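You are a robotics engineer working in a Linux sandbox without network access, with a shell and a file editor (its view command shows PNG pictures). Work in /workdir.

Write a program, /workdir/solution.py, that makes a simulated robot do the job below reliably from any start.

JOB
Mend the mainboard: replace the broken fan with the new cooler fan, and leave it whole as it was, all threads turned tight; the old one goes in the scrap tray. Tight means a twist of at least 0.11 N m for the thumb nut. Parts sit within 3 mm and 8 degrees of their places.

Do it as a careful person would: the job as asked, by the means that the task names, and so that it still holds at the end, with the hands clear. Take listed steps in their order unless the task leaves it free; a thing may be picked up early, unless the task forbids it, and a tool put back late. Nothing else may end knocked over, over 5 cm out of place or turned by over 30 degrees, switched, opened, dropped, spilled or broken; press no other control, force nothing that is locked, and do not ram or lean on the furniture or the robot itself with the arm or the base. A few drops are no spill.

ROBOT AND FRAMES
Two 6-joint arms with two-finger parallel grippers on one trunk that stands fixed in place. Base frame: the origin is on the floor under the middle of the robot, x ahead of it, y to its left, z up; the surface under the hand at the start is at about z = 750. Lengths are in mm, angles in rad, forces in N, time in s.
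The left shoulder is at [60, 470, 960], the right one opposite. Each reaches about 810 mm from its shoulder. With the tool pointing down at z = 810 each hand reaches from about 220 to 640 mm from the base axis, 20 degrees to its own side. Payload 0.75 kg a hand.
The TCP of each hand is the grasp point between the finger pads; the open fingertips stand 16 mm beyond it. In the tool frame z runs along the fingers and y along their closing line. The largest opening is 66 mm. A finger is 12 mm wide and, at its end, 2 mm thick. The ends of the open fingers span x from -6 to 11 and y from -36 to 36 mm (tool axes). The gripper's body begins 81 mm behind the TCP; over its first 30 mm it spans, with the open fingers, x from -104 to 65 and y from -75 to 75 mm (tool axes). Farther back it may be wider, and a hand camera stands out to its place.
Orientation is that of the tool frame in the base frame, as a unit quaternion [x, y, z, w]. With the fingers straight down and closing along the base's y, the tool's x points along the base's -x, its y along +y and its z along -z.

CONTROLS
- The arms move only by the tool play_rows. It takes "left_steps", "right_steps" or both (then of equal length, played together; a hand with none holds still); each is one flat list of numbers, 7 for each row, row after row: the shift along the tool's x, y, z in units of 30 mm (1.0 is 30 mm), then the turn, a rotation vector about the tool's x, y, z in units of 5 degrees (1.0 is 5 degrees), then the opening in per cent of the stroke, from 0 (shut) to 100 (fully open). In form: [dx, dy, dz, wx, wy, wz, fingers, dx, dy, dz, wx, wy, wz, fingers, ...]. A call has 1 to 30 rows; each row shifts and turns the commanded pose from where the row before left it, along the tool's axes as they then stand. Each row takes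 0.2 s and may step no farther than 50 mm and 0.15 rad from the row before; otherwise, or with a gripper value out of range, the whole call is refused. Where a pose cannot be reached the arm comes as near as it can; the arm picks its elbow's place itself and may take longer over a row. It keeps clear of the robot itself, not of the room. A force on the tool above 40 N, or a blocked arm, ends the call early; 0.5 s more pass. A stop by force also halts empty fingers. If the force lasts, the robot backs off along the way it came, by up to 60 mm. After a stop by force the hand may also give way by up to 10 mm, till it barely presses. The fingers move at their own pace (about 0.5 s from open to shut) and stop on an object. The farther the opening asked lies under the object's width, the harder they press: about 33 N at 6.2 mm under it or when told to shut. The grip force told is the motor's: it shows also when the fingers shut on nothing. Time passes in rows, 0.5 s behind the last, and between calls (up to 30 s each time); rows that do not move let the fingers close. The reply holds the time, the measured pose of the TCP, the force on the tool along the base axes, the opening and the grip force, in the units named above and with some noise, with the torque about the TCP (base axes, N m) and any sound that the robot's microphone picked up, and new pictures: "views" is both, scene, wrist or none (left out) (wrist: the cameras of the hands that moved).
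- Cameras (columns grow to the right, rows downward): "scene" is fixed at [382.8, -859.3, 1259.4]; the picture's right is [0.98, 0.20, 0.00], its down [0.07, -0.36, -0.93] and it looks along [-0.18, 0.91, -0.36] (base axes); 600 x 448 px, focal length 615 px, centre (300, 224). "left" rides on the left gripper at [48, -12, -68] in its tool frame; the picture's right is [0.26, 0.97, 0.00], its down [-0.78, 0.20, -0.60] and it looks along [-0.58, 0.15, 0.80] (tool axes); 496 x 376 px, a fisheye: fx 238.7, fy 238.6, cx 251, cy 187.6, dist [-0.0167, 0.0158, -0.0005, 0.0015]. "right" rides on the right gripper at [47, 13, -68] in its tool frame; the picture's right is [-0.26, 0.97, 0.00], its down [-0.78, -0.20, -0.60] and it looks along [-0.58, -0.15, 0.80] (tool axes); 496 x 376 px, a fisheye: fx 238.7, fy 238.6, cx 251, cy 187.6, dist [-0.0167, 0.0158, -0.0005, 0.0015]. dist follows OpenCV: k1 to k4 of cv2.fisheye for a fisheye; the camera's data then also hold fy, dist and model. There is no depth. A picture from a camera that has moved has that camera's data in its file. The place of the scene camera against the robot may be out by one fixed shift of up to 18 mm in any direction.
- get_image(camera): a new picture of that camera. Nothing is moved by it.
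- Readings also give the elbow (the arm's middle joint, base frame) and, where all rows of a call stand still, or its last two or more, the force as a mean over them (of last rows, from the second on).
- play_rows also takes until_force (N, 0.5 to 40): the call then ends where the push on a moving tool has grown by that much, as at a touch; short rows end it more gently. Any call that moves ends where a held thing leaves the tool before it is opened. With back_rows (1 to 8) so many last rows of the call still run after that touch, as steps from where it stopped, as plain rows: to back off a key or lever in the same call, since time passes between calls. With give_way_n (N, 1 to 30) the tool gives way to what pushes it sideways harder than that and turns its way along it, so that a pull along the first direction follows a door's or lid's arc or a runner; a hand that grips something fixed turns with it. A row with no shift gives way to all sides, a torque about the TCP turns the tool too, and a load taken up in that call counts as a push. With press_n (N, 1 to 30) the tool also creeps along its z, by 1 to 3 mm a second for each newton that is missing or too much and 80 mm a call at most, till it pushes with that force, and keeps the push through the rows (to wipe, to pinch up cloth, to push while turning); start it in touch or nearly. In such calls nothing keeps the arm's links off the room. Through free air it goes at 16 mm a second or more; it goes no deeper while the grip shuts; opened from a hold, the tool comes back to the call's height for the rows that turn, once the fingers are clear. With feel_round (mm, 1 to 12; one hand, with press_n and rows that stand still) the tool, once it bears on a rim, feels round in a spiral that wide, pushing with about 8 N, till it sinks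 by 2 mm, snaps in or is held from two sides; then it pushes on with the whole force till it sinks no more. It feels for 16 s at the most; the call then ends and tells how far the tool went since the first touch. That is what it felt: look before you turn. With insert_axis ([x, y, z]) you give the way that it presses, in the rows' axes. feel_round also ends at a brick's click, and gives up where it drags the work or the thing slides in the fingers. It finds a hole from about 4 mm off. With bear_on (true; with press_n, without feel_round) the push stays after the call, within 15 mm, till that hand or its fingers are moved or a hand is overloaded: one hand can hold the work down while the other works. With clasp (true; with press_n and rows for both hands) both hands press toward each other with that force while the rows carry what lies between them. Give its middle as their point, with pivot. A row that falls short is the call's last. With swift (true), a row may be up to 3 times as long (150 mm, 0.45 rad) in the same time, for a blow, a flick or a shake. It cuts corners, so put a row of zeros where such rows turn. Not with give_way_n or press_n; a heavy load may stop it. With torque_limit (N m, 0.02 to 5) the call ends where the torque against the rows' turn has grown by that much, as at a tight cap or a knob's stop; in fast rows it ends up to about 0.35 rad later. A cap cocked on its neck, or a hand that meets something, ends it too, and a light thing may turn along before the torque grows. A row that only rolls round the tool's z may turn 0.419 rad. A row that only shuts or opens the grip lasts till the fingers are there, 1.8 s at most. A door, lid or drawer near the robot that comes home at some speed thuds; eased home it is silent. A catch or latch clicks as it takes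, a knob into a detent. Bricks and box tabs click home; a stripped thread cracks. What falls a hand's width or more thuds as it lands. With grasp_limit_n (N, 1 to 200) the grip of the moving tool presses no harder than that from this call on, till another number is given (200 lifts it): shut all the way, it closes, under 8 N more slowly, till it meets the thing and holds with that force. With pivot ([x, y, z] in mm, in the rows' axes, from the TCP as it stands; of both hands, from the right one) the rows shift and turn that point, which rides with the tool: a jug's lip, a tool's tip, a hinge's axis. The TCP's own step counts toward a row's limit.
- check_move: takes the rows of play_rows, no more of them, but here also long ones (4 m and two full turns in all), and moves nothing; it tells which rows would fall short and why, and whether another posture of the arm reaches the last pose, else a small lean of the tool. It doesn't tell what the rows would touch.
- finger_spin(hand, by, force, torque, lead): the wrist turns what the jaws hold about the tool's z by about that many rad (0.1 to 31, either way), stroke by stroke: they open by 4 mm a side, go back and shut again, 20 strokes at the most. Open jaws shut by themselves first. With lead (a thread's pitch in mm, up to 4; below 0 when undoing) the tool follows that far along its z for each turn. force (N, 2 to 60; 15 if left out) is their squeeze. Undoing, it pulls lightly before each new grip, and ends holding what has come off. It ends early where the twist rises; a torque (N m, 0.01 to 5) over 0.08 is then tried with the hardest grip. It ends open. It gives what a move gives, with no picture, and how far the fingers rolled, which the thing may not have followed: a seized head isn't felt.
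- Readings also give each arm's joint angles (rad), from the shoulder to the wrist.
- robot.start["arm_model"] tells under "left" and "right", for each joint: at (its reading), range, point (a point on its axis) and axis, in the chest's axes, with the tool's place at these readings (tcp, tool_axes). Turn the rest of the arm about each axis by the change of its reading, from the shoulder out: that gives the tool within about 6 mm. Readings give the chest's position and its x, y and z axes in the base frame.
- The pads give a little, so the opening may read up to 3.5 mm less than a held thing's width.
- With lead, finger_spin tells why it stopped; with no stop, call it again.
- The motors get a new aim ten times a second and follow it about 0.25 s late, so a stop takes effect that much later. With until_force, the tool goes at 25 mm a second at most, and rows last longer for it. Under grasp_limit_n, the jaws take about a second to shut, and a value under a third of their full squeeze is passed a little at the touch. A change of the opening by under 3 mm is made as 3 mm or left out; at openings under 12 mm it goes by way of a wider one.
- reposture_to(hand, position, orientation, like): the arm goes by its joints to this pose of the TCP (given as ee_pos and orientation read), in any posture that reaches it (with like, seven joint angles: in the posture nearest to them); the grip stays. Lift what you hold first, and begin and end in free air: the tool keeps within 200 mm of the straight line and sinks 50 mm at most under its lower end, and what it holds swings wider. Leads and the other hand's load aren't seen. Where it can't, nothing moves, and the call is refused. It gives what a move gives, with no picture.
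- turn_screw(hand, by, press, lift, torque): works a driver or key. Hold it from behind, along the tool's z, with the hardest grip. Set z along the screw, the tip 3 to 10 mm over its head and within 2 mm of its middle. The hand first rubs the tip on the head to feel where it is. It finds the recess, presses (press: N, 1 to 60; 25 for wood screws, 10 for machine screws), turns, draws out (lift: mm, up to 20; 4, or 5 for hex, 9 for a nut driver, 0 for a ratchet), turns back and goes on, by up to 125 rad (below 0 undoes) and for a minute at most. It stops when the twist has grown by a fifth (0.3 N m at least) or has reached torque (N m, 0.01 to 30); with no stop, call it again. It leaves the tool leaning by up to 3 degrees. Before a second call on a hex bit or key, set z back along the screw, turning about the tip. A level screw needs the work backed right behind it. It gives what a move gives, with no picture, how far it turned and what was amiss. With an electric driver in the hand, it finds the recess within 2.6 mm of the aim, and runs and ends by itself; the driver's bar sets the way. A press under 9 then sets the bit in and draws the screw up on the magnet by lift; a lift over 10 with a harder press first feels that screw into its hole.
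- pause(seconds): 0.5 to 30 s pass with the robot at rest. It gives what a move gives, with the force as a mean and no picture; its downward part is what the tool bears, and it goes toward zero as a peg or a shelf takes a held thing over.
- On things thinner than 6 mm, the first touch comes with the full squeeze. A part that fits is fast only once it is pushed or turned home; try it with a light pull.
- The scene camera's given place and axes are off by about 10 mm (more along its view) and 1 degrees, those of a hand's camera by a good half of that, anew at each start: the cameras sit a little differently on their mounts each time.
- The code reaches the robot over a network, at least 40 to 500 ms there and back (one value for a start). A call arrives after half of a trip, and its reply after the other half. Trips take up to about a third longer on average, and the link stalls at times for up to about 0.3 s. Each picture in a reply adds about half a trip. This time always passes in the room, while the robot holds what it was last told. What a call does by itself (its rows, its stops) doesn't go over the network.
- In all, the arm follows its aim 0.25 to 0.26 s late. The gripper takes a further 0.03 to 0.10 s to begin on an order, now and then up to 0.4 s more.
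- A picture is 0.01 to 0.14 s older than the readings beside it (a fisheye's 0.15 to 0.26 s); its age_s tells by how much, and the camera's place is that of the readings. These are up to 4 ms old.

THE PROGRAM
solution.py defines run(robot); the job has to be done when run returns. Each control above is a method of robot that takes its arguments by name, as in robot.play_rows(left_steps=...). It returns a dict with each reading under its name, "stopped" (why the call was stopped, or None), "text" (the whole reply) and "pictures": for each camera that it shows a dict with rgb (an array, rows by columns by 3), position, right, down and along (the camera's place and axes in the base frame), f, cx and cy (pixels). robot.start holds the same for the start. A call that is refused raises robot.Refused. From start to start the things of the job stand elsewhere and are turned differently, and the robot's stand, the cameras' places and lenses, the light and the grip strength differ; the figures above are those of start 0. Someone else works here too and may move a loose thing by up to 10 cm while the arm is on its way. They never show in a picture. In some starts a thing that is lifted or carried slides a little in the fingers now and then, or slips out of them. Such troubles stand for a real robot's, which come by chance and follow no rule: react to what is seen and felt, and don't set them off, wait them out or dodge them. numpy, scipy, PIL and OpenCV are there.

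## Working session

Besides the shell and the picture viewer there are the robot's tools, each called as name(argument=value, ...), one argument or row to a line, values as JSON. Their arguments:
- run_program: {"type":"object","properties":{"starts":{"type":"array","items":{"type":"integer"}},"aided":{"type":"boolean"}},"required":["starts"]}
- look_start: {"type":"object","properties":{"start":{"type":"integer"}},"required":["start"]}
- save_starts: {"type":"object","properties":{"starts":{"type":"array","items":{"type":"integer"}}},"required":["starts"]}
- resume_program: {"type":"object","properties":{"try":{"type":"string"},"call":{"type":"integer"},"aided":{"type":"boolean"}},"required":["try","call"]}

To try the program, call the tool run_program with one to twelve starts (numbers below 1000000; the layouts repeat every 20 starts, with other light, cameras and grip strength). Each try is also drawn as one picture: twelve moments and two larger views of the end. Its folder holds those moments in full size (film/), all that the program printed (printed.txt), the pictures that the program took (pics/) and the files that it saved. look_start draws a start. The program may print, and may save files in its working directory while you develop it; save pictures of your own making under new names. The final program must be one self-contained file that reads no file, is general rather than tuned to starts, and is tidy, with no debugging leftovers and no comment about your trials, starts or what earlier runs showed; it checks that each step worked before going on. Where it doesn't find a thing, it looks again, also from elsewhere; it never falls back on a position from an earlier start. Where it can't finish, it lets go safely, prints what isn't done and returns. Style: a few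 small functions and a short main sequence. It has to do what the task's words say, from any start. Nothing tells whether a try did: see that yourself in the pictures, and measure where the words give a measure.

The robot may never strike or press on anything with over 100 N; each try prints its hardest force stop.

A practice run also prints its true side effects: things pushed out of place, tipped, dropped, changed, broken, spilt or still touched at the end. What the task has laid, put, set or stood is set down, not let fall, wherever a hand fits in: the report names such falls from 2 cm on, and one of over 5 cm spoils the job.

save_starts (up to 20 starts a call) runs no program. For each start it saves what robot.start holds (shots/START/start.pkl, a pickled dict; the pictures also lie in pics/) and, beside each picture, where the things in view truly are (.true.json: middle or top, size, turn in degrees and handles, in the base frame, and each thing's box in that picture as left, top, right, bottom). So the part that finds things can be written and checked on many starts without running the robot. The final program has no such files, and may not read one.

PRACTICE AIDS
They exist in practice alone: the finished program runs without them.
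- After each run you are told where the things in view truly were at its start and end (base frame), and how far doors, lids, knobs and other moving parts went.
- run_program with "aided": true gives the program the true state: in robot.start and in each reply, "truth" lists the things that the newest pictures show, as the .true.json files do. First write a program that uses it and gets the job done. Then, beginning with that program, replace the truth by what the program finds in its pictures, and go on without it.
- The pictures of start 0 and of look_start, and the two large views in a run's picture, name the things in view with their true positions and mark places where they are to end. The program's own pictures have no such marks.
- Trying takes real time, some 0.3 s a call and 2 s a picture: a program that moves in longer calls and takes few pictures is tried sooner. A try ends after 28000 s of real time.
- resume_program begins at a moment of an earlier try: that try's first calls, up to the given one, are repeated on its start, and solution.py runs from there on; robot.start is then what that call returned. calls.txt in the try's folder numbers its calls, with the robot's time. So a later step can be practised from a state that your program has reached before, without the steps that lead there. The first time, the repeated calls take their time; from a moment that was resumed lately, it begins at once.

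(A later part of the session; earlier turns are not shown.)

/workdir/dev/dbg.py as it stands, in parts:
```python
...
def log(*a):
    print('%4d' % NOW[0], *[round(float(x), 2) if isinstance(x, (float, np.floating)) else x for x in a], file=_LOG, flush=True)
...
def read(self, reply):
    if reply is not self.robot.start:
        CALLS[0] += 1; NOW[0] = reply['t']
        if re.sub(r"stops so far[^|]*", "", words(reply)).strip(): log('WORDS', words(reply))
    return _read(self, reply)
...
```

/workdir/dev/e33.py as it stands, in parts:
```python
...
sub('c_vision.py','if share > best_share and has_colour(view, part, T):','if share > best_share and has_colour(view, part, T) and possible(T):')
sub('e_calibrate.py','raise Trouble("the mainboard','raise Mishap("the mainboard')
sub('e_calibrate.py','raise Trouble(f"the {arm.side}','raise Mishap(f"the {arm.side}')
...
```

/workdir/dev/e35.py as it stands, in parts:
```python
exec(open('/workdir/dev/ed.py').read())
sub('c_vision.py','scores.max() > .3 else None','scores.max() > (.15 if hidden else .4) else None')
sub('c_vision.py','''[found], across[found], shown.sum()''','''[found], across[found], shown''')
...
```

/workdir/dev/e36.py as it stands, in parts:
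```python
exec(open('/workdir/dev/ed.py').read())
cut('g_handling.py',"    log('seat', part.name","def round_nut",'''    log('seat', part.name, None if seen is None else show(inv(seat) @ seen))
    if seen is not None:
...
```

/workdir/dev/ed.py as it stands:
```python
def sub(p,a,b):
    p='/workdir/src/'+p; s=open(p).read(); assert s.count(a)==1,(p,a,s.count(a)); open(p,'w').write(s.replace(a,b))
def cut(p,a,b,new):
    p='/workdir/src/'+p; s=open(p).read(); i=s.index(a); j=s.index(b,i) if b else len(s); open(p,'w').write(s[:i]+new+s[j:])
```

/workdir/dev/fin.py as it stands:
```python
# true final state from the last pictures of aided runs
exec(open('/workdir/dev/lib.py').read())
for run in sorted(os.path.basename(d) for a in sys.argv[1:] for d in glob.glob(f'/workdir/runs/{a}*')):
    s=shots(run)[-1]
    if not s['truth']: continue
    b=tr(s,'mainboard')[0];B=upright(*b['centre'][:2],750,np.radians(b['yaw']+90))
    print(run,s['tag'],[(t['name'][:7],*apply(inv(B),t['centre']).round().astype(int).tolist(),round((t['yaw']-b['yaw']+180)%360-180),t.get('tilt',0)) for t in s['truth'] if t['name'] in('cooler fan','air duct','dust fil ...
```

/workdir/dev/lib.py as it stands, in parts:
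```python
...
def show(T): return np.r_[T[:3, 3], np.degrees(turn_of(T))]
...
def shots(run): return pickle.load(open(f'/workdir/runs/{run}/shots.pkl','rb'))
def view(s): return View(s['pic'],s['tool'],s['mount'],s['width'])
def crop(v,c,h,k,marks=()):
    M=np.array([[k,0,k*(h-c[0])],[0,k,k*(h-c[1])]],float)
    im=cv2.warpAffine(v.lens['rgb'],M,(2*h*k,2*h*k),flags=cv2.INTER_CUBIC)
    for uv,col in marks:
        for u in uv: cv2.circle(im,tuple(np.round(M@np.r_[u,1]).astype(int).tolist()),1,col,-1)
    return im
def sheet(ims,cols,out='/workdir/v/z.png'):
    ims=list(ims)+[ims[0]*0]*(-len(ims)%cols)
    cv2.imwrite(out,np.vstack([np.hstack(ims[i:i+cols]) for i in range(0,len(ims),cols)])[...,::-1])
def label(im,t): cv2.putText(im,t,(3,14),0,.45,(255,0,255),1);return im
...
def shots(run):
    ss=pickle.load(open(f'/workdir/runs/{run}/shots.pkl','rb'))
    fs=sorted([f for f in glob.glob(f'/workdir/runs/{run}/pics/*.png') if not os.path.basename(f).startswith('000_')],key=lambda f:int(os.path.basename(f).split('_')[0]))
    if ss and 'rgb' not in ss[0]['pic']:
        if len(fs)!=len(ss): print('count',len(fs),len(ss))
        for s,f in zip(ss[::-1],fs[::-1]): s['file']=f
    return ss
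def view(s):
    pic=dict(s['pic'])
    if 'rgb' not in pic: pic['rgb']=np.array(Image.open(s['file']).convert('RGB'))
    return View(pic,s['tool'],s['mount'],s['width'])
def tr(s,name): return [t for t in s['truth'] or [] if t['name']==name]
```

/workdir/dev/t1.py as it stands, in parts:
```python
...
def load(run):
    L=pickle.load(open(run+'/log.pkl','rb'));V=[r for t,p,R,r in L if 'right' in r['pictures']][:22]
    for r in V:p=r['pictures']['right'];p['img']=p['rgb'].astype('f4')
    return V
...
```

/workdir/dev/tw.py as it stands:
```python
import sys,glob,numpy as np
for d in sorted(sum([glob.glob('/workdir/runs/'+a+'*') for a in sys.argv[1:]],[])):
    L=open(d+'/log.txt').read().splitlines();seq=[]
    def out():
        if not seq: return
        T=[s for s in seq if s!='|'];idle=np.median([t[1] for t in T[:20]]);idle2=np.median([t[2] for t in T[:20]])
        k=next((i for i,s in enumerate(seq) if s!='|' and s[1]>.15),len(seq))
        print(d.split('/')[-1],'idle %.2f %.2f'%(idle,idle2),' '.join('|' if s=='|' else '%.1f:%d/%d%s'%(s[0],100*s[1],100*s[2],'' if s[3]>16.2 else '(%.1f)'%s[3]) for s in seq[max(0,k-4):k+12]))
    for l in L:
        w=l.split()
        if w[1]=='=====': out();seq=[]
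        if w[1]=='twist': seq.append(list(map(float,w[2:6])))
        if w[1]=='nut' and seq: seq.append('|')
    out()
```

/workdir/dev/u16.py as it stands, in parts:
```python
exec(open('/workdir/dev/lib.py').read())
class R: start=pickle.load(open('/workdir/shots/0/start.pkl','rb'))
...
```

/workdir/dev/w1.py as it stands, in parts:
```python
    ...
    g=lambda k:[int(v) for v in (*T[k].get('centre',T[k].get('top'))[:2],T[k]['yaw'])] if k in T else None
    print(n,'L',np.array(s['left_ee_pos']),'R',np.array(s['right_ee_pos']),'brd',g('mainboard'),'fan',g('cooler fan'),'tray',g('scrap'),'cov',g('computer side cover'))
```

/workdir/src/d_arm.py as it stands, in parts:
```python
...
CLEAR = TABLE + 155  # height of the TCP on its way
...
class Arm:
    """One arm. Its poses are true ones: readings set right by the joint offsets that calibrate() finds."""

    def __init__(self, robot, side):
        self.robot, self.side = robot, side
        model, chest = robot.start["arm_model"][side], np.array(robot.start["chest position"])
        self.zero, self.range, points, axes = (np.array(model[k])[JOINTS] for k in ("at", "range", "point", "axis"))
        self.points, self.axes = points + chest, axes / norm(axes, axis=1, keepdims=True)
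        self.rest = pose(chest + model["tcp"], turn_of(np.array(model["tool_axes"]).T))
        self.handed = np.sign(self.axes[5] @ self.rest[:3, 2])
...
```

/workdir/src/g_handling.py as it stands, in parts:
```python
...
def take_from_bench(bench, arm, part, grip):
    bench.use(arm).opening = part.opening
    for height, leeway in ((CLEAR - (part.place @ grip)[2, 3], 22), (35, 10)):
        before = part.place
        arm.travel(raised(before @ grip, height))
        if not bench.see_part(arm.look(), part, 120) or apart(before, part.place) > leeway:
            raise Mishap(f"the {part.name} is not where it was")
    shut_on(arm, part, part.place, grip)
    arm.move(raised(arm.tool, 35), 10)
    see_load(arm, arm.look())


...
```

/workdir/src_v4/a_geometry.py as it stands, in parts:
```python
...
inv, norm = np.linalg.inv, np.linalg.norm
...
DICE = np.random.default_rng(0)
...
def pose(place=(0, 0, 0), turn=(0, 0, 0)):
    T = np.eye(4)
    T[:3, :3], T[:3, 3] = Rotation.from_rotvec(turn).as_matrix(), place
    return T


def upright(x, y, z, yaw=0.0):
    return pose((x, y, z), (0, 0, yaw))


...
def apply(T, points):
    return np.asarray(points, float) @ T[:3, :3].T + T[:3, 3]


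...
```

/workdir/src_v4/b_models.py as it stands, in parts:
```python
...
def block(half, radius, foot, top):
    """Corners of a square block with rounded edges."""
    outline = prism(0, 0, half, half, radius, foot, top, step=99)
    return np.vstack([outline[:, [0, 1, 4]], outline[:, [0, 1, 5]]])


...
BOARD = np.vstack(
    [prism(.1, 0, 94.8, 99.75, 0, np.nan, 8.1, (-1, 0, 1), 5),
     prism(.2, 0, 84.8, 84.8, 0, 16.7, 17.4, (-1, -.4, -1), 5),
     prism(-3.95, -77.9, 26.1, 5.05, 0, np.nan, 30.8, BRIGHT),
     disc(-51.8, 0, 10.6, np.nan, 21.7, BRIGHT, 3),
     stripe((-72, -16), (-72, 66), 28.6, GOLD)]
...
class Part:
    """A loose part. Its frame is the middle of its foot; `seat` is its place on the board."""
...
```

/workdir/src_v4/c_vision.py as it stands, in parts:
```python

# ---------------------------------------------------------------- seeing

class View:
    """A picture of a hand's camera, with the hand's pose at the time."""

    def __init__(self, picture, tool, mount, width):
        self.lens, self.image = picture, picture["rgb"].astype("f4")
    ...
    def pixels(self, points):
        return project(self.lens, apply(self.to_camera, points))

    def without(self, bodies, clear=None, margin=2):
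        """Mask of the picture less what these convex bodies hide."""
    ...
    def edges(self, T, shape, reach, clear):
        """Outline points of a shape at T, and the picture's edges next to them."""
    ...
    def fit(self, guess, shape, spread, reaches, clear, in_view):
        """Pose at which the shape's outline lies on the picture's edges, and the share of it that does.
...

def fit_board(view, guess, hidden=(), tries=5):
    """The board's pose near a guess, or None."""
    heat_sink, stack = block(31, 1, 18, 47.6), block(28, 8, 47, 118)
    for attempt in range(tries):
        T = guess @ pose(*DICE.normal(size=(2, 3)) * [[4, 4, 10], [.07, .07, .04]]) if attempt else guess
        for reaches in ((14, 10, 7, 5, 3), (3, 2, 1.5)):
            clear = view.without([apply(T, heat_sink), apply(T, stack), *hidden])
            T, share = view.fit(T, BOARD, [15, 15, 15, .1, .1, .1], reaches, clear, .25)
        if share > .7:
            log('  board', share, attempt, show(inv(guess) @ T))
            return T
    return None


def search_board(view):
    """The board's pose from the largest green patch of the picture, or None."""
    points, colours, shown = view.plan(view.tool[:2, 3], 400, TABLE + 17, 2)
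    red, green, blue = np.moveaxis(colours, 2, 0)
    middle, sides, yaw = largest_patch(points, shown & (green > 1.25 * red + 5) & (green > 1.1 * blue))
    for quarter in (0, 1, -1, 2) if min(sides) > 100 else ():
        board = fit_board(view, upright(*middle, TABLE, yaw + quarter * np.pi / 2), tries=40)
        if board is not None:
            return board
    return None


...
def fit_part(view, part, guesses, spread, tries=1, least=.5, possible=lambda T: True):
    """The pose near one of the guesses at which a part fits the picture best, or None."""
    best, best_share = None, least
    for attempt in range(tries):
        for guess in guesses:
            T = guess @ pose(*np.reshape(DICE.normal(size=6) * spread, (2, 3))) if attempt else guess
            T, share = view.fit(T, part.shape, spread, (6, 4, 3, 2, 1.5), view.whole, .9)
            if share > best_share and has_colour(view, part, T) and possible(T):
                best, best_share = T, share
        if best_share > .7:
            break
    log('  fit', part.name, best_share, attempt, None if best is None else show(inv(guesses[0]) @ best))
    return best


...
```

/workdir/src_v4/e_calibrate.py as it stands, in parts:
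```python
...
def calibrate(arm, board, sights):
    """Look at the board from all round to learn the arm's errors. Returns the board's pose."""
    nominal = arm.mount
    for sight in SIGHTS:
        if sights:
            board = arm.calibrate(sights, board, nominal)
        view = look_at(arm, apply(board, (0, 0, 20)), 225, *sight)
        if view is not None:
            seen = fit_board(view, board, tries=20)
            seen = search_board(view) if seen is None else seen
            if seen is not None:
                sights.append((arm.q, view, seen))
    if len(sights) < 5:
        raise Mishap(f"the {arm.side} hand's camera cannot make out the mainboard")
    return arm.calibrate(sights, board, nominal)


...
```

View /workdir/v/z.png

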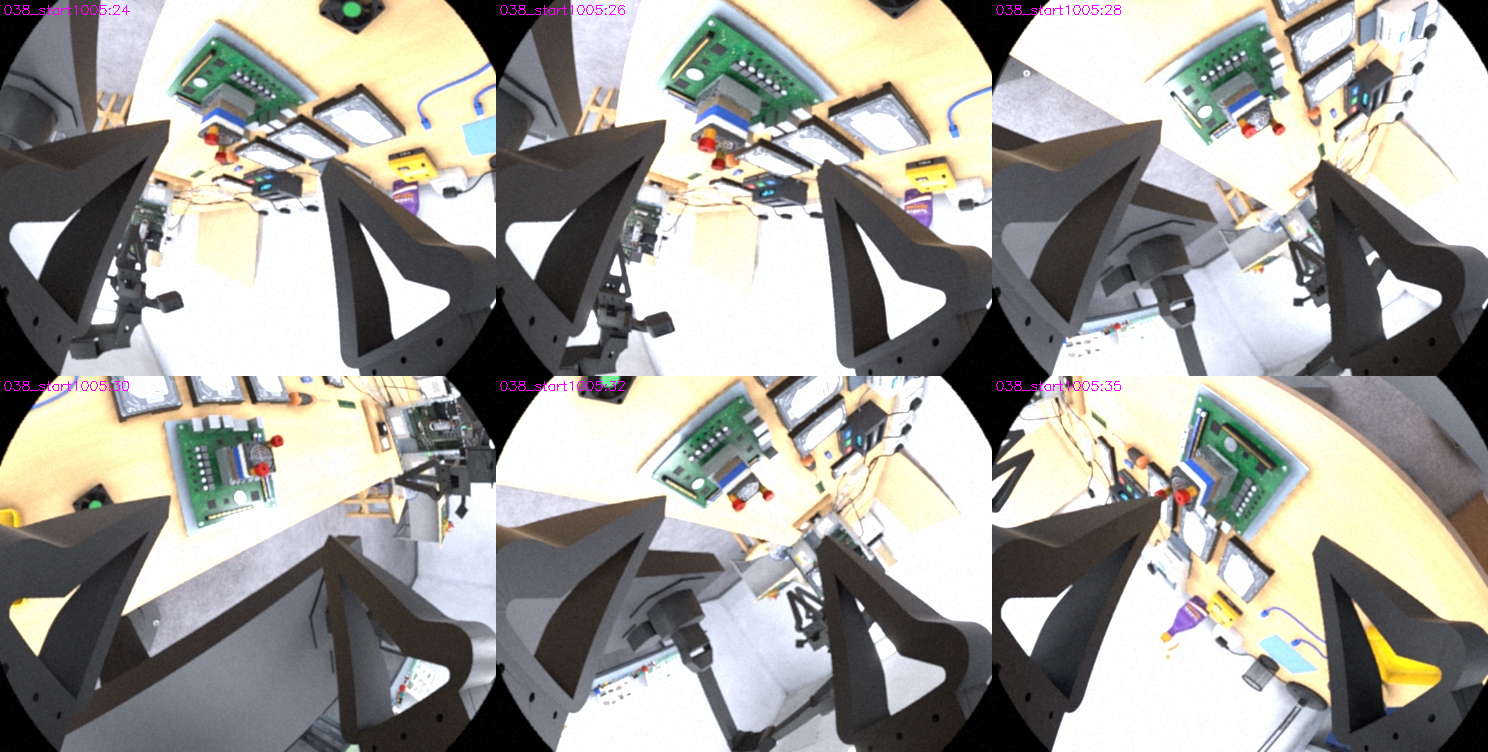

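```bash
cd /workdir; cat > dev/w5.py <<'E'
exec(open('/workdir/dev/lib.py').read())
run=sys.argv[1]; ims=[]
for s in [s for s in shots(run) if s['side']=='left' and 'calibrate' in s['tag']][:8]:
    v=view(s); t=tr(s,'mainboard')[0]; guess=upright(*t['centre'][:2],750,np.radians(t['yaw']+90))
    heat_sink, stack = block(31, 1, 18, 47.6), block(28, 8, 47, 118); res=[]
    for attempt in range(30):
        T = guess @ pose(*DICE.normal(size=(2, 3)) * [[4, 4, 10], [.07, .07, .04]]) if attempt else guess
        for reaches in ((14, 10, 7, 5, 3), (3, 2, 1.5)):
            clear = v.without([apply(T, heat_sink), apply(T, stack)])
            T, share = v.fit(T, BOARD, [15, 15, 15, .1, .1, .1], reaches, clear, .25)
        res.append((share,T))
    res.sort(key=lambda r:-r[0]); T=res[0][1]
    print(s['call'],round(norm(v.camera[:3,3]-T[:3,3])),np.array([r[0] for r in res])[[0,1,2,4,8,12,20,29]],show(inv(guess)@T))
    print('     spread',np.array([norm((r[1]-T)[:3,3]) for r in res])[[0,1,2,4,8,12,20,29]])
    clear = v.without([apply(T, heat_sink), apply(T, stack)])
    P,uv,ac,sh=v.edges(T,BOARD,1.5,clear); m=((v.pixels(apply(T,P))-uv)*ac).sum(1); px=v.pixels(apply(T,P))
    print('     shown',sh.sum(),'found',len(P),'in',(abs(m)<.7).sum())
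    ims.append(crop(v,v.pixels(apply(T,[(0,0,20)]))[0],90,2,[(px[abs(m)<.7],(0,0,255)),(px[abs(m)>=.7],(255,0,0))]))
sheet(ims,4)
E
python3 dev/w5.py 038_start1005
```

```text
24 391 [0.68 0.68 0.68 0.68 0.68 0.68 0.68 0.26] [-1.23 -0.36 -2.92  0.84 -0.92  0.1 ]
     spread [ 0.    0.01  0.01  0.01  0.01  0.01  0.01 39.21]
     shown 428 found 329 in 290
26 326 [0.68 0.68 0.68 0.68 0.68 0.68 0.68 0.25] [-1.2  -1.53 -1.88  0.51 -0.89  0.25]
     spread [ 0.    0.    0.    0.01  0.    0.01  0.01 13.01]
     shown 423 found 312 in 286
28 391 [0.61 0.6  0.6  0.6  0.6  0.6  0.6  0.25] [ 8.2   1.78 -1.35  0.44 -1.79  0.72]
     spread [ 0.    0.07  0.06  0.08  0.06  0.07  0.05 31.83]
     shown 509 found 373 in 305
30 422 [0.66 0.66 0.66 0.66 0.66 0.65 0.65 0.65] [ 8.52 -0.05  0.9   0.14 -1.35  0.31]
     spread [0.   0.01 0.01 0.   0.01 0.01 0.01 0.01]
     shown 503 found 395 in 331
32 404 [0.59 0.59 0.59 0.59 0.58 0.58 0.58 0.26] [ 3.25  2.79 -8.56  1.13 -1.15  0.23]
     spread [ 0.    0.05  0.03  0.01  0.03  0.02  0.02 17.56]
     shown 516 found 379 in 300
35 371 [0.74 0.74 0.74 0.73 0.73 0.5  0.42 0.31] [ -1.95 -10.76   7.92  -0.94  -0.63  -0.55]
     spread [ 0.    0.    0.    0.02  0.   14.38 12.6  24.03]
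     shown 409 found 372 in 300
37 422 [0.86 0.86 0.86 0.85 0.85 0.85 0.85 0.85] [-4.46 -5.07  0.04  0.01 -0.45 -0.96]
     spread [0.   0.01 0.04 0.01 0.02 0.01 0.02 0.06]
     shown 400 found 381 in 343
39 403 [0.79 0.79 0.79 0.79 0.79 0.79 0.79 0.2 ] [-8.37  1.17 -4.32  0.53  0.05 -0.33]
     spread [ 0.    0.01  0.    0.    0.01  0.    0.01 26.98]
     shown 407 found 369 in 321
```

View /workdir/v/z.png

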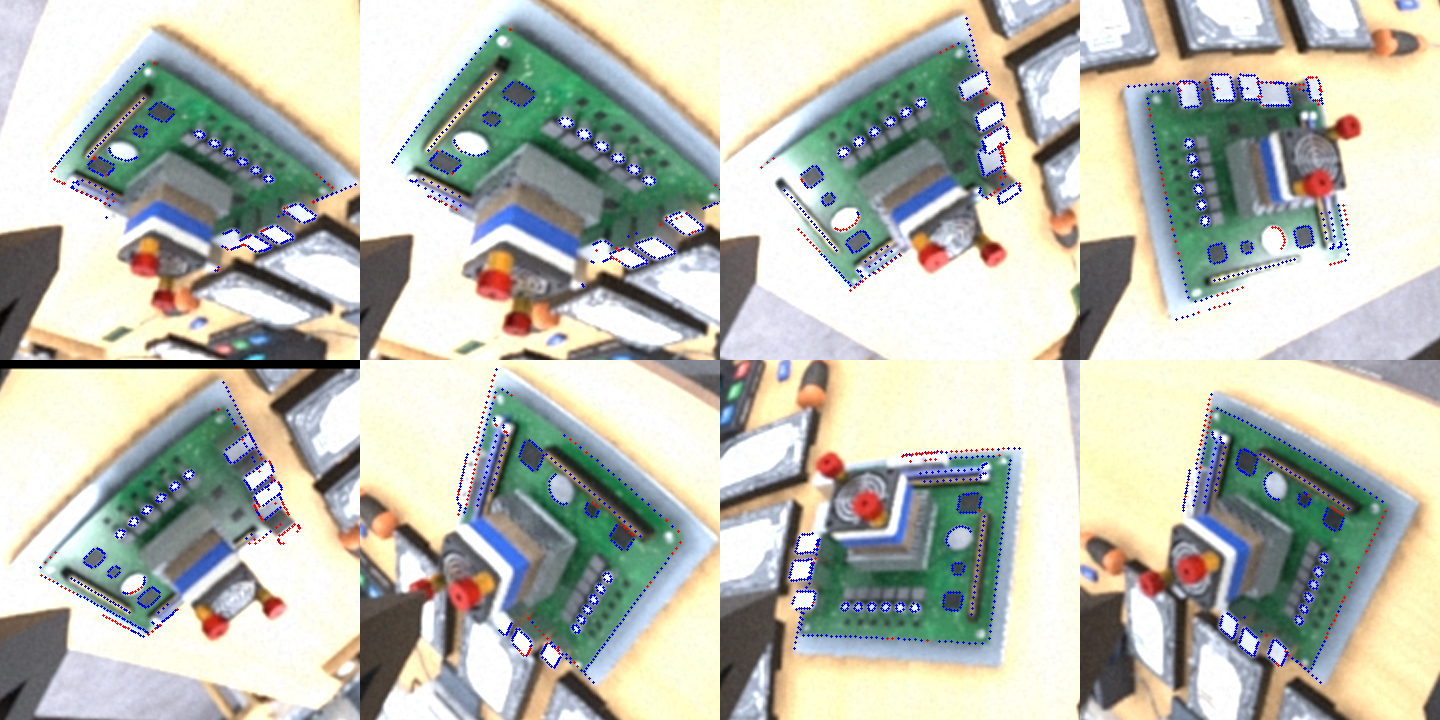

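```bash
cd /workdir; cat > dev/w6.py <<'E'
exec(open('/workdir/dev/lib.py').read())
heat_sink, stack = block(31, 1, 18, 47.6), block(28, 8, 47, 118)
def one(v,T):
    for reaches in ((14, 10, 7, 5, 3), (3, 2, 1.5)):
        clear = v.without([apply(T, heat_sink), apply(T, stack)])
        T, share = v.fit(T, BOARD, [15, 15, 15, .1, .1, .1], reaches, clear, .25)
    return share,T
for run in sys.argv[1:]:
  S=shots(run)
  for side in ('left','right'):
    out=[]
    for s in [s for s in S if s['side']==side and ('calibrate' in s['tag'] or 'find_board' in s['tag'])][:9:2]:
        v=view(s); t=tr(s,'mainboard')
        if not t: continue
        t=t[0]; guess=upright(*t['centre'][:2],750,np.radians(t['yaw']+90))
        nz=lambda: pose(*DICE.normal(size=(2, 3)) * [[4, 4, 10], [.07, .07, .04]])
        res=sorted([one(v,guess@nz()) for _ in range(16)],key=lambda r:-r[0])
        wrong=max([r[0] for r in res if norm((r[1]-res[0][1])[:3,3])>3],default=0)
        quarter=max(one(v,res[0][1]@upright(0,0,0,k*np.pi/2)@nz())[0] for k in (1,2,2,3) for _ in range(3))
        out.append((res[0][0],wrong,quarter))
    out=np.array(out); print(run,side,'true',out[:,0],'wrong',out[:,1].max().round(2),'quarter',out[:,2].max().round(2),flush=True)
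E
(python3 dev/w6.py 038_start1005 038_start1045 038_start46 038_start50 > v/a.txt & python3 dev/w6.py 038_start1035 038_start48 038_start51 038_start53 > v/b.txt; wait); cat v/a.txt v/b.txt
cat > dev/w7.py <<'E'
import pickle,glob,numpy as np,cv2
rows=[]
for n in sorted(int(p.split('/')[1]) for p in glob.glob('shots/*/start.pkl')):
    s=pickle.load(open(f'shots/{n}/start.pkl','rb')); r=[n]
    for k in ('left','right'):
        im=s['pictures'][k]['rgb'].astype(float); p=im[10:120,120:380].reshape(-1,3)
        fing=np.median(im[150:170,20:80].reshape(-1,3),0) if k=='left' else np.median(im[150:170,420:480].reshape(-1,3),0)
        w=p[(p[:,0]>=p[:,2])]; top=np.percentile(w,75,axis=0) if len(w) else np.zeros(3)
        r+=[*top,(p.min(1)>245).mean()*100]
    rows.append(r)
R=np.array(rows).round().astype(int)
for name,c in (('left',1),('right',5)):
    o=np.argsort(R[:,c:c+3].sum(1)); print(name,'dark',[(int(R[i,0]),*R[i,c:c+3].tolist()) for i in o[:7]]); print(name,'bright',[(int(R[i,0]),*R[i,c:c+4].tolist()) for i in o[::-1][:9]])
    o=np.argsort(R[:,c]/(R[:,c+2]+1)); print(name,'cold',[(int(R[i,0]),*R[i,c:c+3].tolist()) for i in o[:5]],'warm',[(int(R[i,0]),*R[i,c:c+3].tolist()) for i in o[-4:]])
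E
python3 dev/w7.py
```

```text
038_start1005 left true [0.68 0.6  0.59 0.86 0.67] wrong 0.38 quarter 0.37
038_start1005 right true [0.89 0.91 0.9  0.77 0.85] wrong 0.41 quarter 0.4
038_start1045 left true [0.74 0.78 0.79 0.92] wrong 0.44 quarter 0.44
038_start1045 right true [0.92 0.92 0.92 0.78 0.86] wrong 0.47 quarter 0.42
038_start46 left true [0.86 0.92 0.84 0.92] wrong 0.51 quarter 0.45
038_start46 right true [0.94 0.89 0.91 0.73 0.86] wrong 0.5 quarter 0.46
038_start50 left true [0.75 0.84 0.8  0.9 ] wrong 0.44 quarter 0.43
038_start50 right true [0.96 0.91 0.91 0.75 0.86] wrong 0.49 quarter 0.46
038_start1035 left true [0.75 0.74 0.69 0.86] wrong 0.34 quarter 0.36
038_start1035 right true [0.94 0.88 0.9  0.75 0.86] wrong 0.39 quarter 0.45
038_start48 left true [0.8  0.77 0.78 0.93] wrong 0.56 quarter 0.43
038_start48 right true [0.47 0.32 0.9  0.87 0.86] wrong 0.44 quarter 0.41
038_start51 left true [0.86 0.93 0.75 0.93] wrong 0.37 quarter 0.47
038_start51 right true [0.96 0.9  0.91 0.74 0.86] wrong 0.34 quarter 0.51
038_start53 left true [0.88 0.89 0.85 0.92] wrong 0.5 quarter 0.48
038_start53 right true [0.3  0.85 0.39 0.78 0.31] wrong 0.47 quarter 0.4
left dark [(1045, 88, 69, 55), (1035, 112, 91, 82), (1005, 164, 130, 103), (1016, 171, 144, 100), (1050, 154, 134, 129), (7, 177, 150, 108), (4, 176, 148, 112)]
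left bright [(1025, 255, 235, 179, 0), (1001, 253, 230, 183, 0), (1046, 255, 226, 174, 0), (1012, 255, 222, 169, 0), (9, 254, 216, 162, 0), (1058, 255, 218, 159, 0), (15, 250, 214, 165, 0), (1024, 255, 215, 156, 0), (1032, 255, 217, 150, 0)]
left cold [(1050, 154, 134, 129), (1042, 196, 185, 148), (1035, 112, 91, 82), (1018, 233, 213, 170), (1001, 253, 230, 183)] warm [(1009, 235, 191, 131), (1002, 205, 162, 113), (1019, 238, 184, 131), (1022, 253, 189, 131)]
right dark [(2, 181, 154, 115), (35, 184, 155, 114), (1049, 195, 158, 117), (36, 197, 160, 118), (1055, 194, 163, 123), (1010, 209, 163, 114), (1038, 200, 165, 122)]
right bright [(1, 255, 252, 198, 0), (9, 255, 247, 199, 0), (1005, 255, 240, 190, 0), (1027, 255, 239, 178, 0), (1042, 255, 233, 172, 0), (1018, 255, 223, 173, 0), (3, 255, 224, 171, 0), (1012, 255, 225, 167, 0), (1001, 253, 219, 169, 0)]
right cold [(9, 255, 247, 199), (1, 255, 252, 198), (1005, 255, 240, 190), (6, 229, 210, 169), (1058, 231, 212, 164)] warm [(1004, 224, 175, 123), (1010, 209, 163, 114), (1011, 249, 187, 135), (1026, 250, 189, 133)]
```

```bash
cd /workdir; python3 - <<'E'
import sys; sys.path.insert(0,'dev')
from ed import *
cut('c_vision.py','def fit_board','def search_board','''def fit_board(view, guess, hidden=(), tries=5, least=GOOD_FIT):
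    """The pose near a guess at which the board fits the picture best, or None."""
    heat_sink, stack = block(31, 1, 18, 47.6), block(28, 8, 47, 118)
    best, best_share = None, least
    for attempt in range(tries):
        T = guess @ pose(*DICE.normal(size=(2, 3)) * [[4, 4, 10], [.07, .07, .04]]) if attempt else guess
        for reaches in ((14, 10, 7, 5, 3), (3, 2, 1.5)):
            clear = view.without([apply(T, heat_sink), apply(T, stack), *hidden])
            T, share = view.fit(T, BOARD, [15, 15, 15, .1, .1, .1], reaches, clear, .25)
        if share > best_share:
            best, best_share = T, share
        if best_share > GOOD_FIT:
            break
    log('  board', best_share, attempt, None if best is None else show(inv(guess) @ best))
    return best


''')
sub('c_vision.py','''        if best_share > .7:
            break
    log('  fit\'''','''        if best_share > GOOD_FIT:
            break
    log('  fit\'''')
sub('c_vision.py','''- seeing

class View''','''- seeing

GOOD_FIT = .7  # share of an outline on the picture's edges that leaves no doubt


class View''')
sub('e_calibrate.py','''            seen = fit_board(view, board, tries=20)
''','''            seen = fit_board(view, board, tries=20, least=.55)  # glare may hide a third of it from afar
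''')
E
cat runs/0[23]*_start*/log.txt | awk '/^ *[0-9]+ look/{tag=$3} /^ *[0-9]+   board/{if(tag!~/calibrate/) print $3, tag}' | sort -n | head -12
echo; cat runs/028*/log.txt runs/038*/log.txt | awk '/^ *[0-9]+ look/{tag=$3} /^ *[0-9]+   fit/{n=$3; for(i=4;i<=NF;i++){if($i~/^[0-9]/){print $i, n, tag; break}}}' | sort -n | head -30; grep -h "  tray" runs/038*/log.txt | awk '{print $3}' | sort -n | tr '\n' ' '; python3 build.py dev/dbg.py
```

```text
0.76 take_from_stack<run
0.77 round_nut<unscrew
0.77 round_nut<unscrew
0.78 round_nut<unscrew
0.78 round_nut<unscrew
0.78 see_on_studs<round_nut
0.78 take_from_stack<run
0.79 round_nut<unscrew
0.79 round_nut<unscrew
0.79 round_nut<unscrew
0.79 round_nut<unscrew
0.79 round_nut<unscrew

0.5 cooler take_from_bench<shift
0.5 cooler take_from_bench<shift
0.52 cooler look_at<views_round
0.52 cooler take_from_bench<shift
0.53 cooler take_from_bench<shift
0.54 cooler take_from_bench<shift
0.54 spacer see_on_studs<put_on
0.55 broken look_at<views_round
0.55 cooler look_at<views_round
0.55 cooler take_from_bench<shift
0.57 cooler look_at<views_round
0.58 cooler take_from_bench<shift
0.58 spacer see_on_studs<put_on
0.59 cooler look_at<views_round
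0.6 spacer see_on_studs<put_on
0.61 broken take_from_bench<scrap
0.61 cooler look_at<views_round
0.61 cooler set_down<shift
0.61 spacer see_load_and_board<line_up
0.61 spacer see_load_and_board<put_on
0.61 spacer see_load_and_board<take_from_stack
0.61 spacer see_on_studs<put_on
0.61 spacer see_on_studs<put_on
0.61 spacer see_on_studs<put_on
0.62 cooler take_from_bench<shift
0.62 spacer see_load_and_board<put_on
0.62 spacer see_on_studs<put_on
0.63 broken take_from_bench<scrap
0.63 cooler look_at<views_round
0.63 cooler set_down<shift
0.4 0.4 0.47 0.47 0.48 0.51 0.51 0.54 0.56 0.57 0.64 0.66 0.73 0.87 0.9 0.94 0.95 0.95 0.96 0.97 0.97 0.99 1216 lines
```

```bash
cd /workdir; for f in runs/028*/log.txt runs/038*/log.txt; do awk -v f=$f '/^ *[0-9]+ look/{tag=$3; c=$4} /^ *[0-9]+   fit/{n=$3; for(i=4;i<=NF;i++){if($i~/^[0-9]/){if($i<0.6) print f, c, $i, n, tag; break}}}' $f; done; grep -B8 -A14 MISHAP runs/038_start53/log.txt | cut -c1-150
```

```text
runs/028_start33/log.txt 448 0.55 cooler take_from_bench<shift
runs/028_start36/log.txt 506 0.54 cooler take_from_bench<shift
runs/028_start37/log.txt 394 0.55 broken look_at<views_round
runs/028_start42/log.txt 40 0.57 cooler look_at<views_round
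runs/028_start44/log.txt 40 0.59 cooler look_at<views_round
runs/028_start44/log.txt 445 0.58 cooler take_from_bench<shift
runs/028_start45/log.txt 42 0.52 cooler look_at<views_round
runs/038_start48/log.txt 665 0.54 spacer see_on_studs<put_on
runs/038_start49/log.txt 451 0.52 cooler take_from_bench<shift
runs/038_start52/log.txt 720 0.58 spacer see_on_studs<put_on
runs/038_start53/log.txt 456 0.5 cooler take_from_bench<shift
runs/038_start53/log.txt 456 0.5 cooler take_from_bench<shift
runs/038_start53/log.txt 469 0.53 cooler take_from_bench<shift
runs/038_start54/log.txt 44 0.55 cooler look_at<views_round
 887 seen broken fan [393.22 221.42 754.63   0.     0.    -0.06] False
 887 ===== put_on cooler fan call 450
 899 look look_at<free_places 454
 899 shift cooler fan right [308.    16.   748.79   0.     0.     0.76] [  -0.     -6.15   19.2  -107.68  107.68   33.31]
 907 look take_from_bench<shift 456
 907   peaks [0.43 0.39 0.31]
 907   fit cooler fan 0.5 0 None
 907   fit cooler fan 0.5 0 None
 907 MISHAP the cooler fan is not where it was call 456
 920 look find_board<recover 461
 920   board 0.91 0 [ 0.13  0.57 -0.84  0.15  0.    0.56]
 920 ===== put_on cooler fan call 461
 931 look look_at<views_round 464
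 931   peaks [0.82 0.31]
 931   fit cooler fan 0.78 0 [ 0.05  0.09  1.29 -0.22  0.1   0.15]
 931 seen cooler fan [415.06  55.18 747.98   0.     0.    11.16] False
 943 look look_at<free_places 467
 943 shift cooler fan right [308.    16.   748.79   0.     0.     0.56] [  -0.     -6.15   19.2  -107.68  107.68   33.31]
 951 look take_from_bench<shift 469
 951   peaks [0.49 0.42 0.31]
 951   fit cooler fan 0.53 0 [ 0.08  0.1  -1.33 -0.31  0.03  0.83]
 951 seen cooler fan [414.12  57.3  746.65   0.     0.    12.  ] False
 954 look take_from_bench<shift 471
```

```bash
cd /workdir; cat > dev/w8.py <<'E'
exec(open('/workdir/dev/lib.py').read())
ims=[]
for a in sys.argv[1:]:
    run,call=a.split(':'); s=[s for s in shots(run) if s['call']==int(call)][0]; v=view(s)
    name='broken fan' if 'scrap' in s['tag'] or a=='028_start37:394' else 'cooler fan'
    part=Part(name,25,15,(0,0,0),(95,175) if 'cool' in name else (5,45)); t=tr(s,name)[0]
    g=upright(*t['centre'][:2],749,np.radians((t['yaw']+45)%90-45))
    r=sorted([v.fit(g@pose(DICE.normal(size=3)*(4,4,1)),part.shape,[3,3,2,.01,.01,.05],(6,4,3,2,1.5),v.whole,.9) for _ in range(20)],key=lambda r:-r[1]); T=r[0][0]
    P,uv,ac,sh=v.edges(T,part.shape,1.5,v.whole); m=((v.pixels(apply(T,P))-uv)*ac).sum(1); px=v.pixels(apply(T,P)); c=v.pixels(apply(T,[(0,0,8)]))[0]
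    print(a,round(r[0][1],2),round(norm(v.camera[:3,3]-T[:3,3])),len(part.shape),len(P),(abs(m)<.7).sum())
    ims.append(label(crop(v,c,45,4,[(px[abs(m)<.7],(0,255,255)),(px[abs(m)>=.7],(255,0,0))]),a))
sheet(ims,4)
E
python3 dev/w8.py 038_start53:456 038_start53:469 038_start49:451 028_start33:448 028_start45:42 038_start54:44 028_start42:40 028_start37:394
```

```text
038_start53:456 0.49 207 232 104 102
038_start53:469 0.53 205 232 115 111
038_start49:451 0.52 211 232 112 109
028_start33:448 0.55 213 232 120 114
028_start45:42 0.65 542 232 212 145
038_start54:44 0.56 248 232 122 115
028_start42:40 0.61 265 232 191 141
028_start37:394 0.54 258 232 157 125
```

View /workdir/v/z.png

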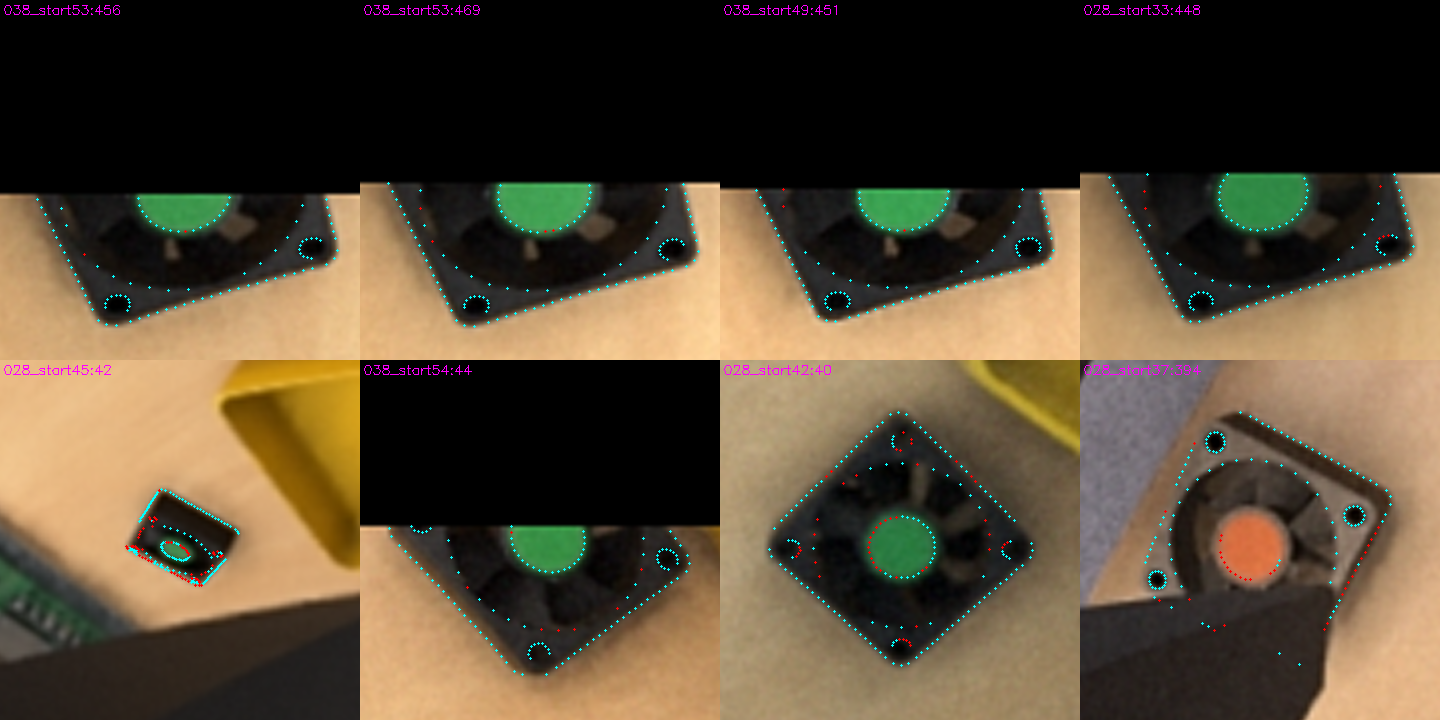

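```bash
cd /workdir; python3 - <<'E'
import sys; sys.path.insert(0,'dev')
from ed import *
sub('g_handling.py','((CLEAR - (part.place @ grip)[2, 3], 22), (35, 10))','((80, 22), (35, 10))')
E
for n in 47 49 52; do echo == $n; grep -B6 -A9 MISHAP runs/038_start$n/log.txt | grep "seen\|MISHAP\|fit\|look"| cut -c1-130; done; python3 dev/tw.py 038 | cut -c1-200;  python3 dev/fin.py 038 | cut -c1-200; python3 dev/u4.py 038 | cut -c1-200
```

```text
== 47
 689   fit broken fan 0.85 0 [-0.47 -0.47  0.37 -0.07  0.17  0.76]
 689 seen broken fan [292.14  -0.04 749.31   0.     0.     5.93] False
 691 look take_from_bench<scrap 402
 691   fit broken fan 0.96 0 [-0.12  0.19 -0.03  0.52 -0.14  0.98]
 691 seen broken fan [245.01  37.15 749.27   0.     0.     1.92] False
 691 MISHAP the broken fan is not where it was call 402
 710 look find_board<recover 408
 721 look take_from_bench<scrap 411
 721   fit broken fan 0.82 0 [ 0.04 -0.02  0.77 -0.07  0.34  0.31]
 721 seen broken fan [245.05  36.13 750.05   0.     0.     2.22] False
 724 look take_from_bench<scrap 413
== 49
1312   fit spacer 0.76 0 [ 0.36 -0.38 -0.1  -0.12 -0.18  0.  ]
1312 seen spacer [ 391.24 -315.99  747.75    0.      0.     -4.81] False
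1315 look take_from_bench<put_on 693
1315   fit spacer 0.9 0 [ 0.42  0.43  0.16 -0.07 -0.07 -0.  ]
1315 seen spacer [ 387.7  -369.6   747.91    0.      0.     -4.81] False
1315 MISHAP the spacer is not where it was call 693
1328 look find_board<recover 698
1334 look take_from_bench<put_on 700
1334   fit spacer 0.73 0 [ 0.7  -0.08 -0.16 -0.02 -0.19  0.  ]
1334 seen spacer [ 387.39 -369.73  747.74    0.      0.     -4.81] False
1337 look take_from_bench<put_on 702
== 52
1343 look take_from_bench<put_on 895
1343   fit thumb nut 0.89 0 [-0.16 -0.15 -0.21 -0.05 -0.13  0.  ]
1343 seen thumb nut [ 435.81 -353.22  751.11    0.      0.      0.93] False
1343 MISHAP the thumb nut is not where it was call 895
1351 look find_board<recover 899
1355 look take_from_bench<put_on 901
1355   fit thumb nut 0.84 0 [-0.02  0.3  -0.29 -0.08 -0.16  0.  ]
1355 seen thumb nut [ 436.79 -352.92  750.82    0.      0.      0.93] False
1358 look take_from_bench<put_on 903
038_start1035 idle 0.02 -0.06 1.3:1/-7 1.7:7/-2 2.1:2/-5 2.5:9/-2 2.7:18/10 | -2.6:14/-3 -2.5:8/-13 -2.4:21/8 -2.3:24/8 -2.2:30/16
038_start1035 idle 0.04 -0.08 0.6:-3/-15 1.0:-1/-15 1.4:-1/-13 1.8:8/-5 2.2:19/-2 2.3:16/3 2.4:17/8 2.5:17/1 2.6:23/10 2.7:28/11
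038_start1045 idle 0.02 -0.06 | -2.6:13/-5 -2.5:12/1 -2.4:14/3 -2.3:20/10 -2.1:20/7 -2.0:28/15
038_start1045 idle 0.05 -0.02 0.7:6/-2 1.1:5/-4 1.5:8/2 1.9:8/2 2.3:18/11 2.4:11/9 2.5:14/10 2.6:23/12 2.7:24/15 | -2.6:20/10 -2.5:21/12 -2.4:28/16 -2.3:26/14
038_start46 idle 0.01 -0.01 1.6:8/3 2.0:11/7 2.2:11/8 2.3:14/9 2.4:18/13 2.5:15/14 2.6:18/15 2.7:19/16 | -2.6:10/6 -2.5:17/15 -2.4:18/16 -2.3:27/19
038_start46 idle 0.04 0.04 0.8:7/6 1.2:3/11 1.6:4/7 2.0:10/13 2.4:22/20 2.5:14/21 2.7:19/22 2.7:17/24 | -2.6:9/11 -2.5:28/21 -2.4:28/28 -2.3:32/31
038_start47 idle 0.01 -0.08 1.3:0/-7 1.7:2/-10 2.0:2/-3 2.4:12/8 2.8:16/3 | -2.6:21/5 -2.5:3/-6 -2.4:24/5 -2.3:17/9 -2.1:20/6(16.2)
038_start47 idle 0.03 -0.10 2.0:13/1 2.2:10/-3 2.3:14/2 2.4:12/2 2.5:21/7 2.6:20/7 2.7:17/5 | -2.6:10/-1 -2.5:22/13 -2.4:23/12 -2.3:30/17
038_start48 idle 0.02 -0.08 2.3:11/0 2.4:6/-11 2.5:15/-1 2.7:12/1 2.8:17/0 | -2.6:15/2 -2.5:16/0 -2.4:21/11 -2.3:26/5 -2.1:21/-1
038_start48 idle 0.02 -0.09 2.5:4/-11 2.8:4/-5 | -2.3:8/-5 -1.9:19/3 -1.8:9/-5 -1.7:11/1 -1.6:25/9 -1.5:25/7 -1.4:25/12
038_start49 idle 0.03 0.03 -0.3:2/1 0.0:4/13 0.4:14/9 0.6:9/9 0.7:18/18 0.8:12/13 0.9:13/12 1.0:12/16 | -2.6:14/12 | -2.6:8/14 | -2.6:7/7 | -2.4:21/24
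038_start49 idle 0.01 0.04 1.6:8/8 2.0:10/10 2.2:12/9 2.3:12/14 2.4:16/13 2.5:19/16 2.6:26/28
038_start50 idle 0.04 0.03 1.6:6/7 2.0:12/9 2.2:11/12 2.3:15/16 2.4:20/20 2.5:17/21 2.6:22/21 2.7:24/24 | -2.6:7/4 -2.5:25/20 -2.4:33/26 -2.3:26/21(16.2)
038_start50 idle 0.02 0.05 0.9:3/5 1.3:3/3 1.7:4/-1 2.1:7/4 2.5:18/12 2.6:17/19 2.7:9/13 | -2.6:5/4 -2.3:26/24 -2.1:30/31 -2.0:30/28
038_start51 idle 0.01 -0.07 1.3:3/-5 1.7:-3/-4 2.1:12/-4 2.5:10/4 2.6:21/9 2.7:26/14 2.7:22/11
038_start51 idle 0.04 -0.06 0.8:-1/-3 1.2:8/-2 1.7:4/-4 2.0:9/-2 2.4:17/6 2.6:20/13 2.7:25/13 2.7:19/9 | -2.6:8/3 -2.5:25/15 -2.4:33/20 -2.3:22/14
038_start52 idle 0.00 -0.06 1.4:7/1 1.8:3/5 2.2:9/8 2.6:14/13 2.7:18/12 2.7:21/16 | -2.6:7/4 -2.5:24/18 -2.4:30/17 -2.3:21/10
038_start52 idle 0.05 -0.03 2.5:3/-3 2.8:5/-4 | -2.4:10/4 -2.0:20/16 -1.8:17/12 -1.7:24/17 -1.6:19/13 -1.5:14/7 -1.4:13/6 -1.2:23/16 -1.1:22/13 -1.0:21/8 -0.9:16/1 -0.8:17/8 -0.6:24/14
038_start53 idle 0.03 0.03 2.0:8/9 2.1:12/8 2.2:12/13 2.4:11/16 2.5:23/18 2.6:23/17 2.7:25/20
038_start53 idle -0.01 0.03 0.8:1/2 1.2:4/9 1.6:2/10 2.0:4/13 2.4:17/15 2.6:19/15 2.7:18/20 2.7:15/21 | -2.6:5/9 -2.5:20/24 -2.4:23/19 -2.3:24/24
038_start54 idle 0.01 0.02 -1.6:11/12 | -2.6:13/10 -2.5:10/18 -2.4:17/15 -2.3:27/21 -2.2:21/23
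038_start54 idle 0.01 0.01 0.8:9/10 1.2:-1/5 1.6:4/8 2.0:7/9 2.4:20/13 2.5:21/21 2.7:22/24 2.7:27/18
038_start1005 look_at<calibrate [('cooler ', -14, 225, 7, 20, 0), ('air duc', 0, 0, 70, 0, 0), ('dust fi', 0, 0, 81, 0, 0), ('fan gri', 0, 0, 90, 0, 0), ('brass s', -20, 20, 99, 0, 0), ('brass s', 19,
038_start1035 see_on_studs<put_on [('cooler ', -1, 0, 55, 0, 0), ('air duc', 0, 0, 70, 0, 0), ('dust fi', 0, 0, 81, 0, 0), ('fan gri', 0, 0, 90, 0, 0), ('brass s', -20, 20, 99, 0, 0), ('brass s', 20, 
038_start1045 see_on_studs<put_on [('cooler ', 0, 0, 55, 0, 0), ('air duc', -1, 0, 70, 0, 0), ('dust fi', -1, 0, 81, 0, 0), ('fan gri', 0, 1, 90, 0, 0), ('brass s', -20, 20, 99, 0, 0), ('brass s', 20,
038_start46 see_on_studs<put_on [('cooler ', -1, 0, 55, 0, 0), ('air duc', -1, 0, 70, 0, 0), ('dust fi', -1, 0, 81, 0, 0), ('fan gri', 0, 0, 90, 0, 0), ('brass s', -20, 20, 99, -1, 0), ('brass s', 19,
038_start47 see_on_studs<put_on [('cooler ', 0, 0, 55, 0, 0), ('air duc', 0, 0, 70, 0, 0), ('dust fi', 0, 0, 81, 0, 0), ('fan gri', 0, 0, 90, 0, 0), ('brass s', -20, 20, 99, 0, 0), ('brass s', 20, -20
038_start48 see_on_studs<put_on [('cooler ', 0, 0, 55, 0, 0), ('air duc', 1, 0, 70, 0, 0), ('dust fi', 1, 0, 81, 0, 0), ('fan gri', 1, 0, 90, 0, 0), ('brass s', -20, 20, 99, 5, 0), ('brass s', 19, -19
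038_start49 see_on_studs<put_on [('cooler ', 0, 1, 55, 0, 0), ('air duc', 0, 0, 70, 0, 0), ('dust fi', 0, 0, 81, 0, 0), ('fan gri', 0, 0, 90, 0, 0), ('brass s', -20, 20, 99, 0, 0), ('brass s', 20, -19
038_start50 see_on_studs<put_on [('cooler ', 1, 0, 55, 0, 0), ('air duc', 0, 0, 70, 0, 0), ('dust fi', 0, 0, 81, 0, 0), ('fan gri', 0, 0, 90, 0, 0), ('brass s', -20, 20, 99, 12, 0), ('brass s', 21, -2
038_start51 see_on_studs<put_on [('cooler ', 0, 0, 55, 0, 0), ('air duc', 1, 0, 70, 1, 0), ('dust fi', 1, 0, 81, 1, 0), ('fan gri', 1, 0, 90, 1, 0), ('brass s', -19, 20, 99, 1, 0), ('brass s', 21, -20
038_start52 see_on_studs<put_on [('cooler ', 1, 1, 55, 0, 0), ('air duc', 0, 0, 70, 0, 0), ('dust fi', 0, 0, 81, 0, 0), ('fan gri', 1, 1, 90, -1, 0), ('brass s', -19, 20, 99, -31, 0), ('brass s', 21, 
038_start53 see_on_studs<put_on [('cooler ', 0, 0, 55, 0, 0), ('air duc', 0, 0, 70, 0, 0), ('dust fi', 0, 0, 81, 0, 0), ('fan gri', 0, 0, 90, 0, 0), ('brass s', -21, 20, 99, 3, 0), ('brass s', 20, -20
038_start54 see_on_studs<put_on [('cooler ', 0, 0, 55, 0, 0), ('air duc', 0, 0, 70, 0, 0), ('dust fi', 0, 0, 81, 0, 0), ('fan gri', 0, -1, 90, 0, 0), ('brass s', -20, 20, 99, -1, 0), ('brass s', 20, -
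038_start1005 0 []
038_start1035 28 ['804 see_load_and_board<line_up thumb nut dz 0.5 tilt 2>6']
038_start1045 26 []
038_start46 27 ['618 see_load_and_board<put_on dust filter dz -4.2 tilt 1>2']
038_start47 26 []
038_start48 27 ['255 set_down<shift spacer dz 2.6 tilt 1>0', '320 set_down<shift dust filter dz 2.7 tilt 1>0', '531 see_load_and_board<put_on air duct dz -2.5 tilt 1>0', '650 see_load_and_board<put_on
038_start49 27 []
038_start50 28 []
038_start51 27 ['400 set_down<shift broken fan dz -4.0 tilt 0>1', '430 scrap<persist broken fan dz -5.8 tilt 1>1']
038_start52 28 ['365 set_down<shift air duct dz -6.8 tilt 1>1', '473 set_down<shift cooler fan dz -6.0 tilt 1>0']
038_start53 27 ['365 set_down<shift air duct dz 2.5 tilt 0>0', '485 set_down<shift cooler fan dz -6.7 tilt 1>0']
038_start54 27 []
{'name': 'thumb nut', 'centre': [344.0, -174.0, 869.0], 'size': [18.0, 18.0, 12.0], 'yaw': 153.0, 'tilt': 2, 'foot_top_z': [863.0, 875.0]}
```

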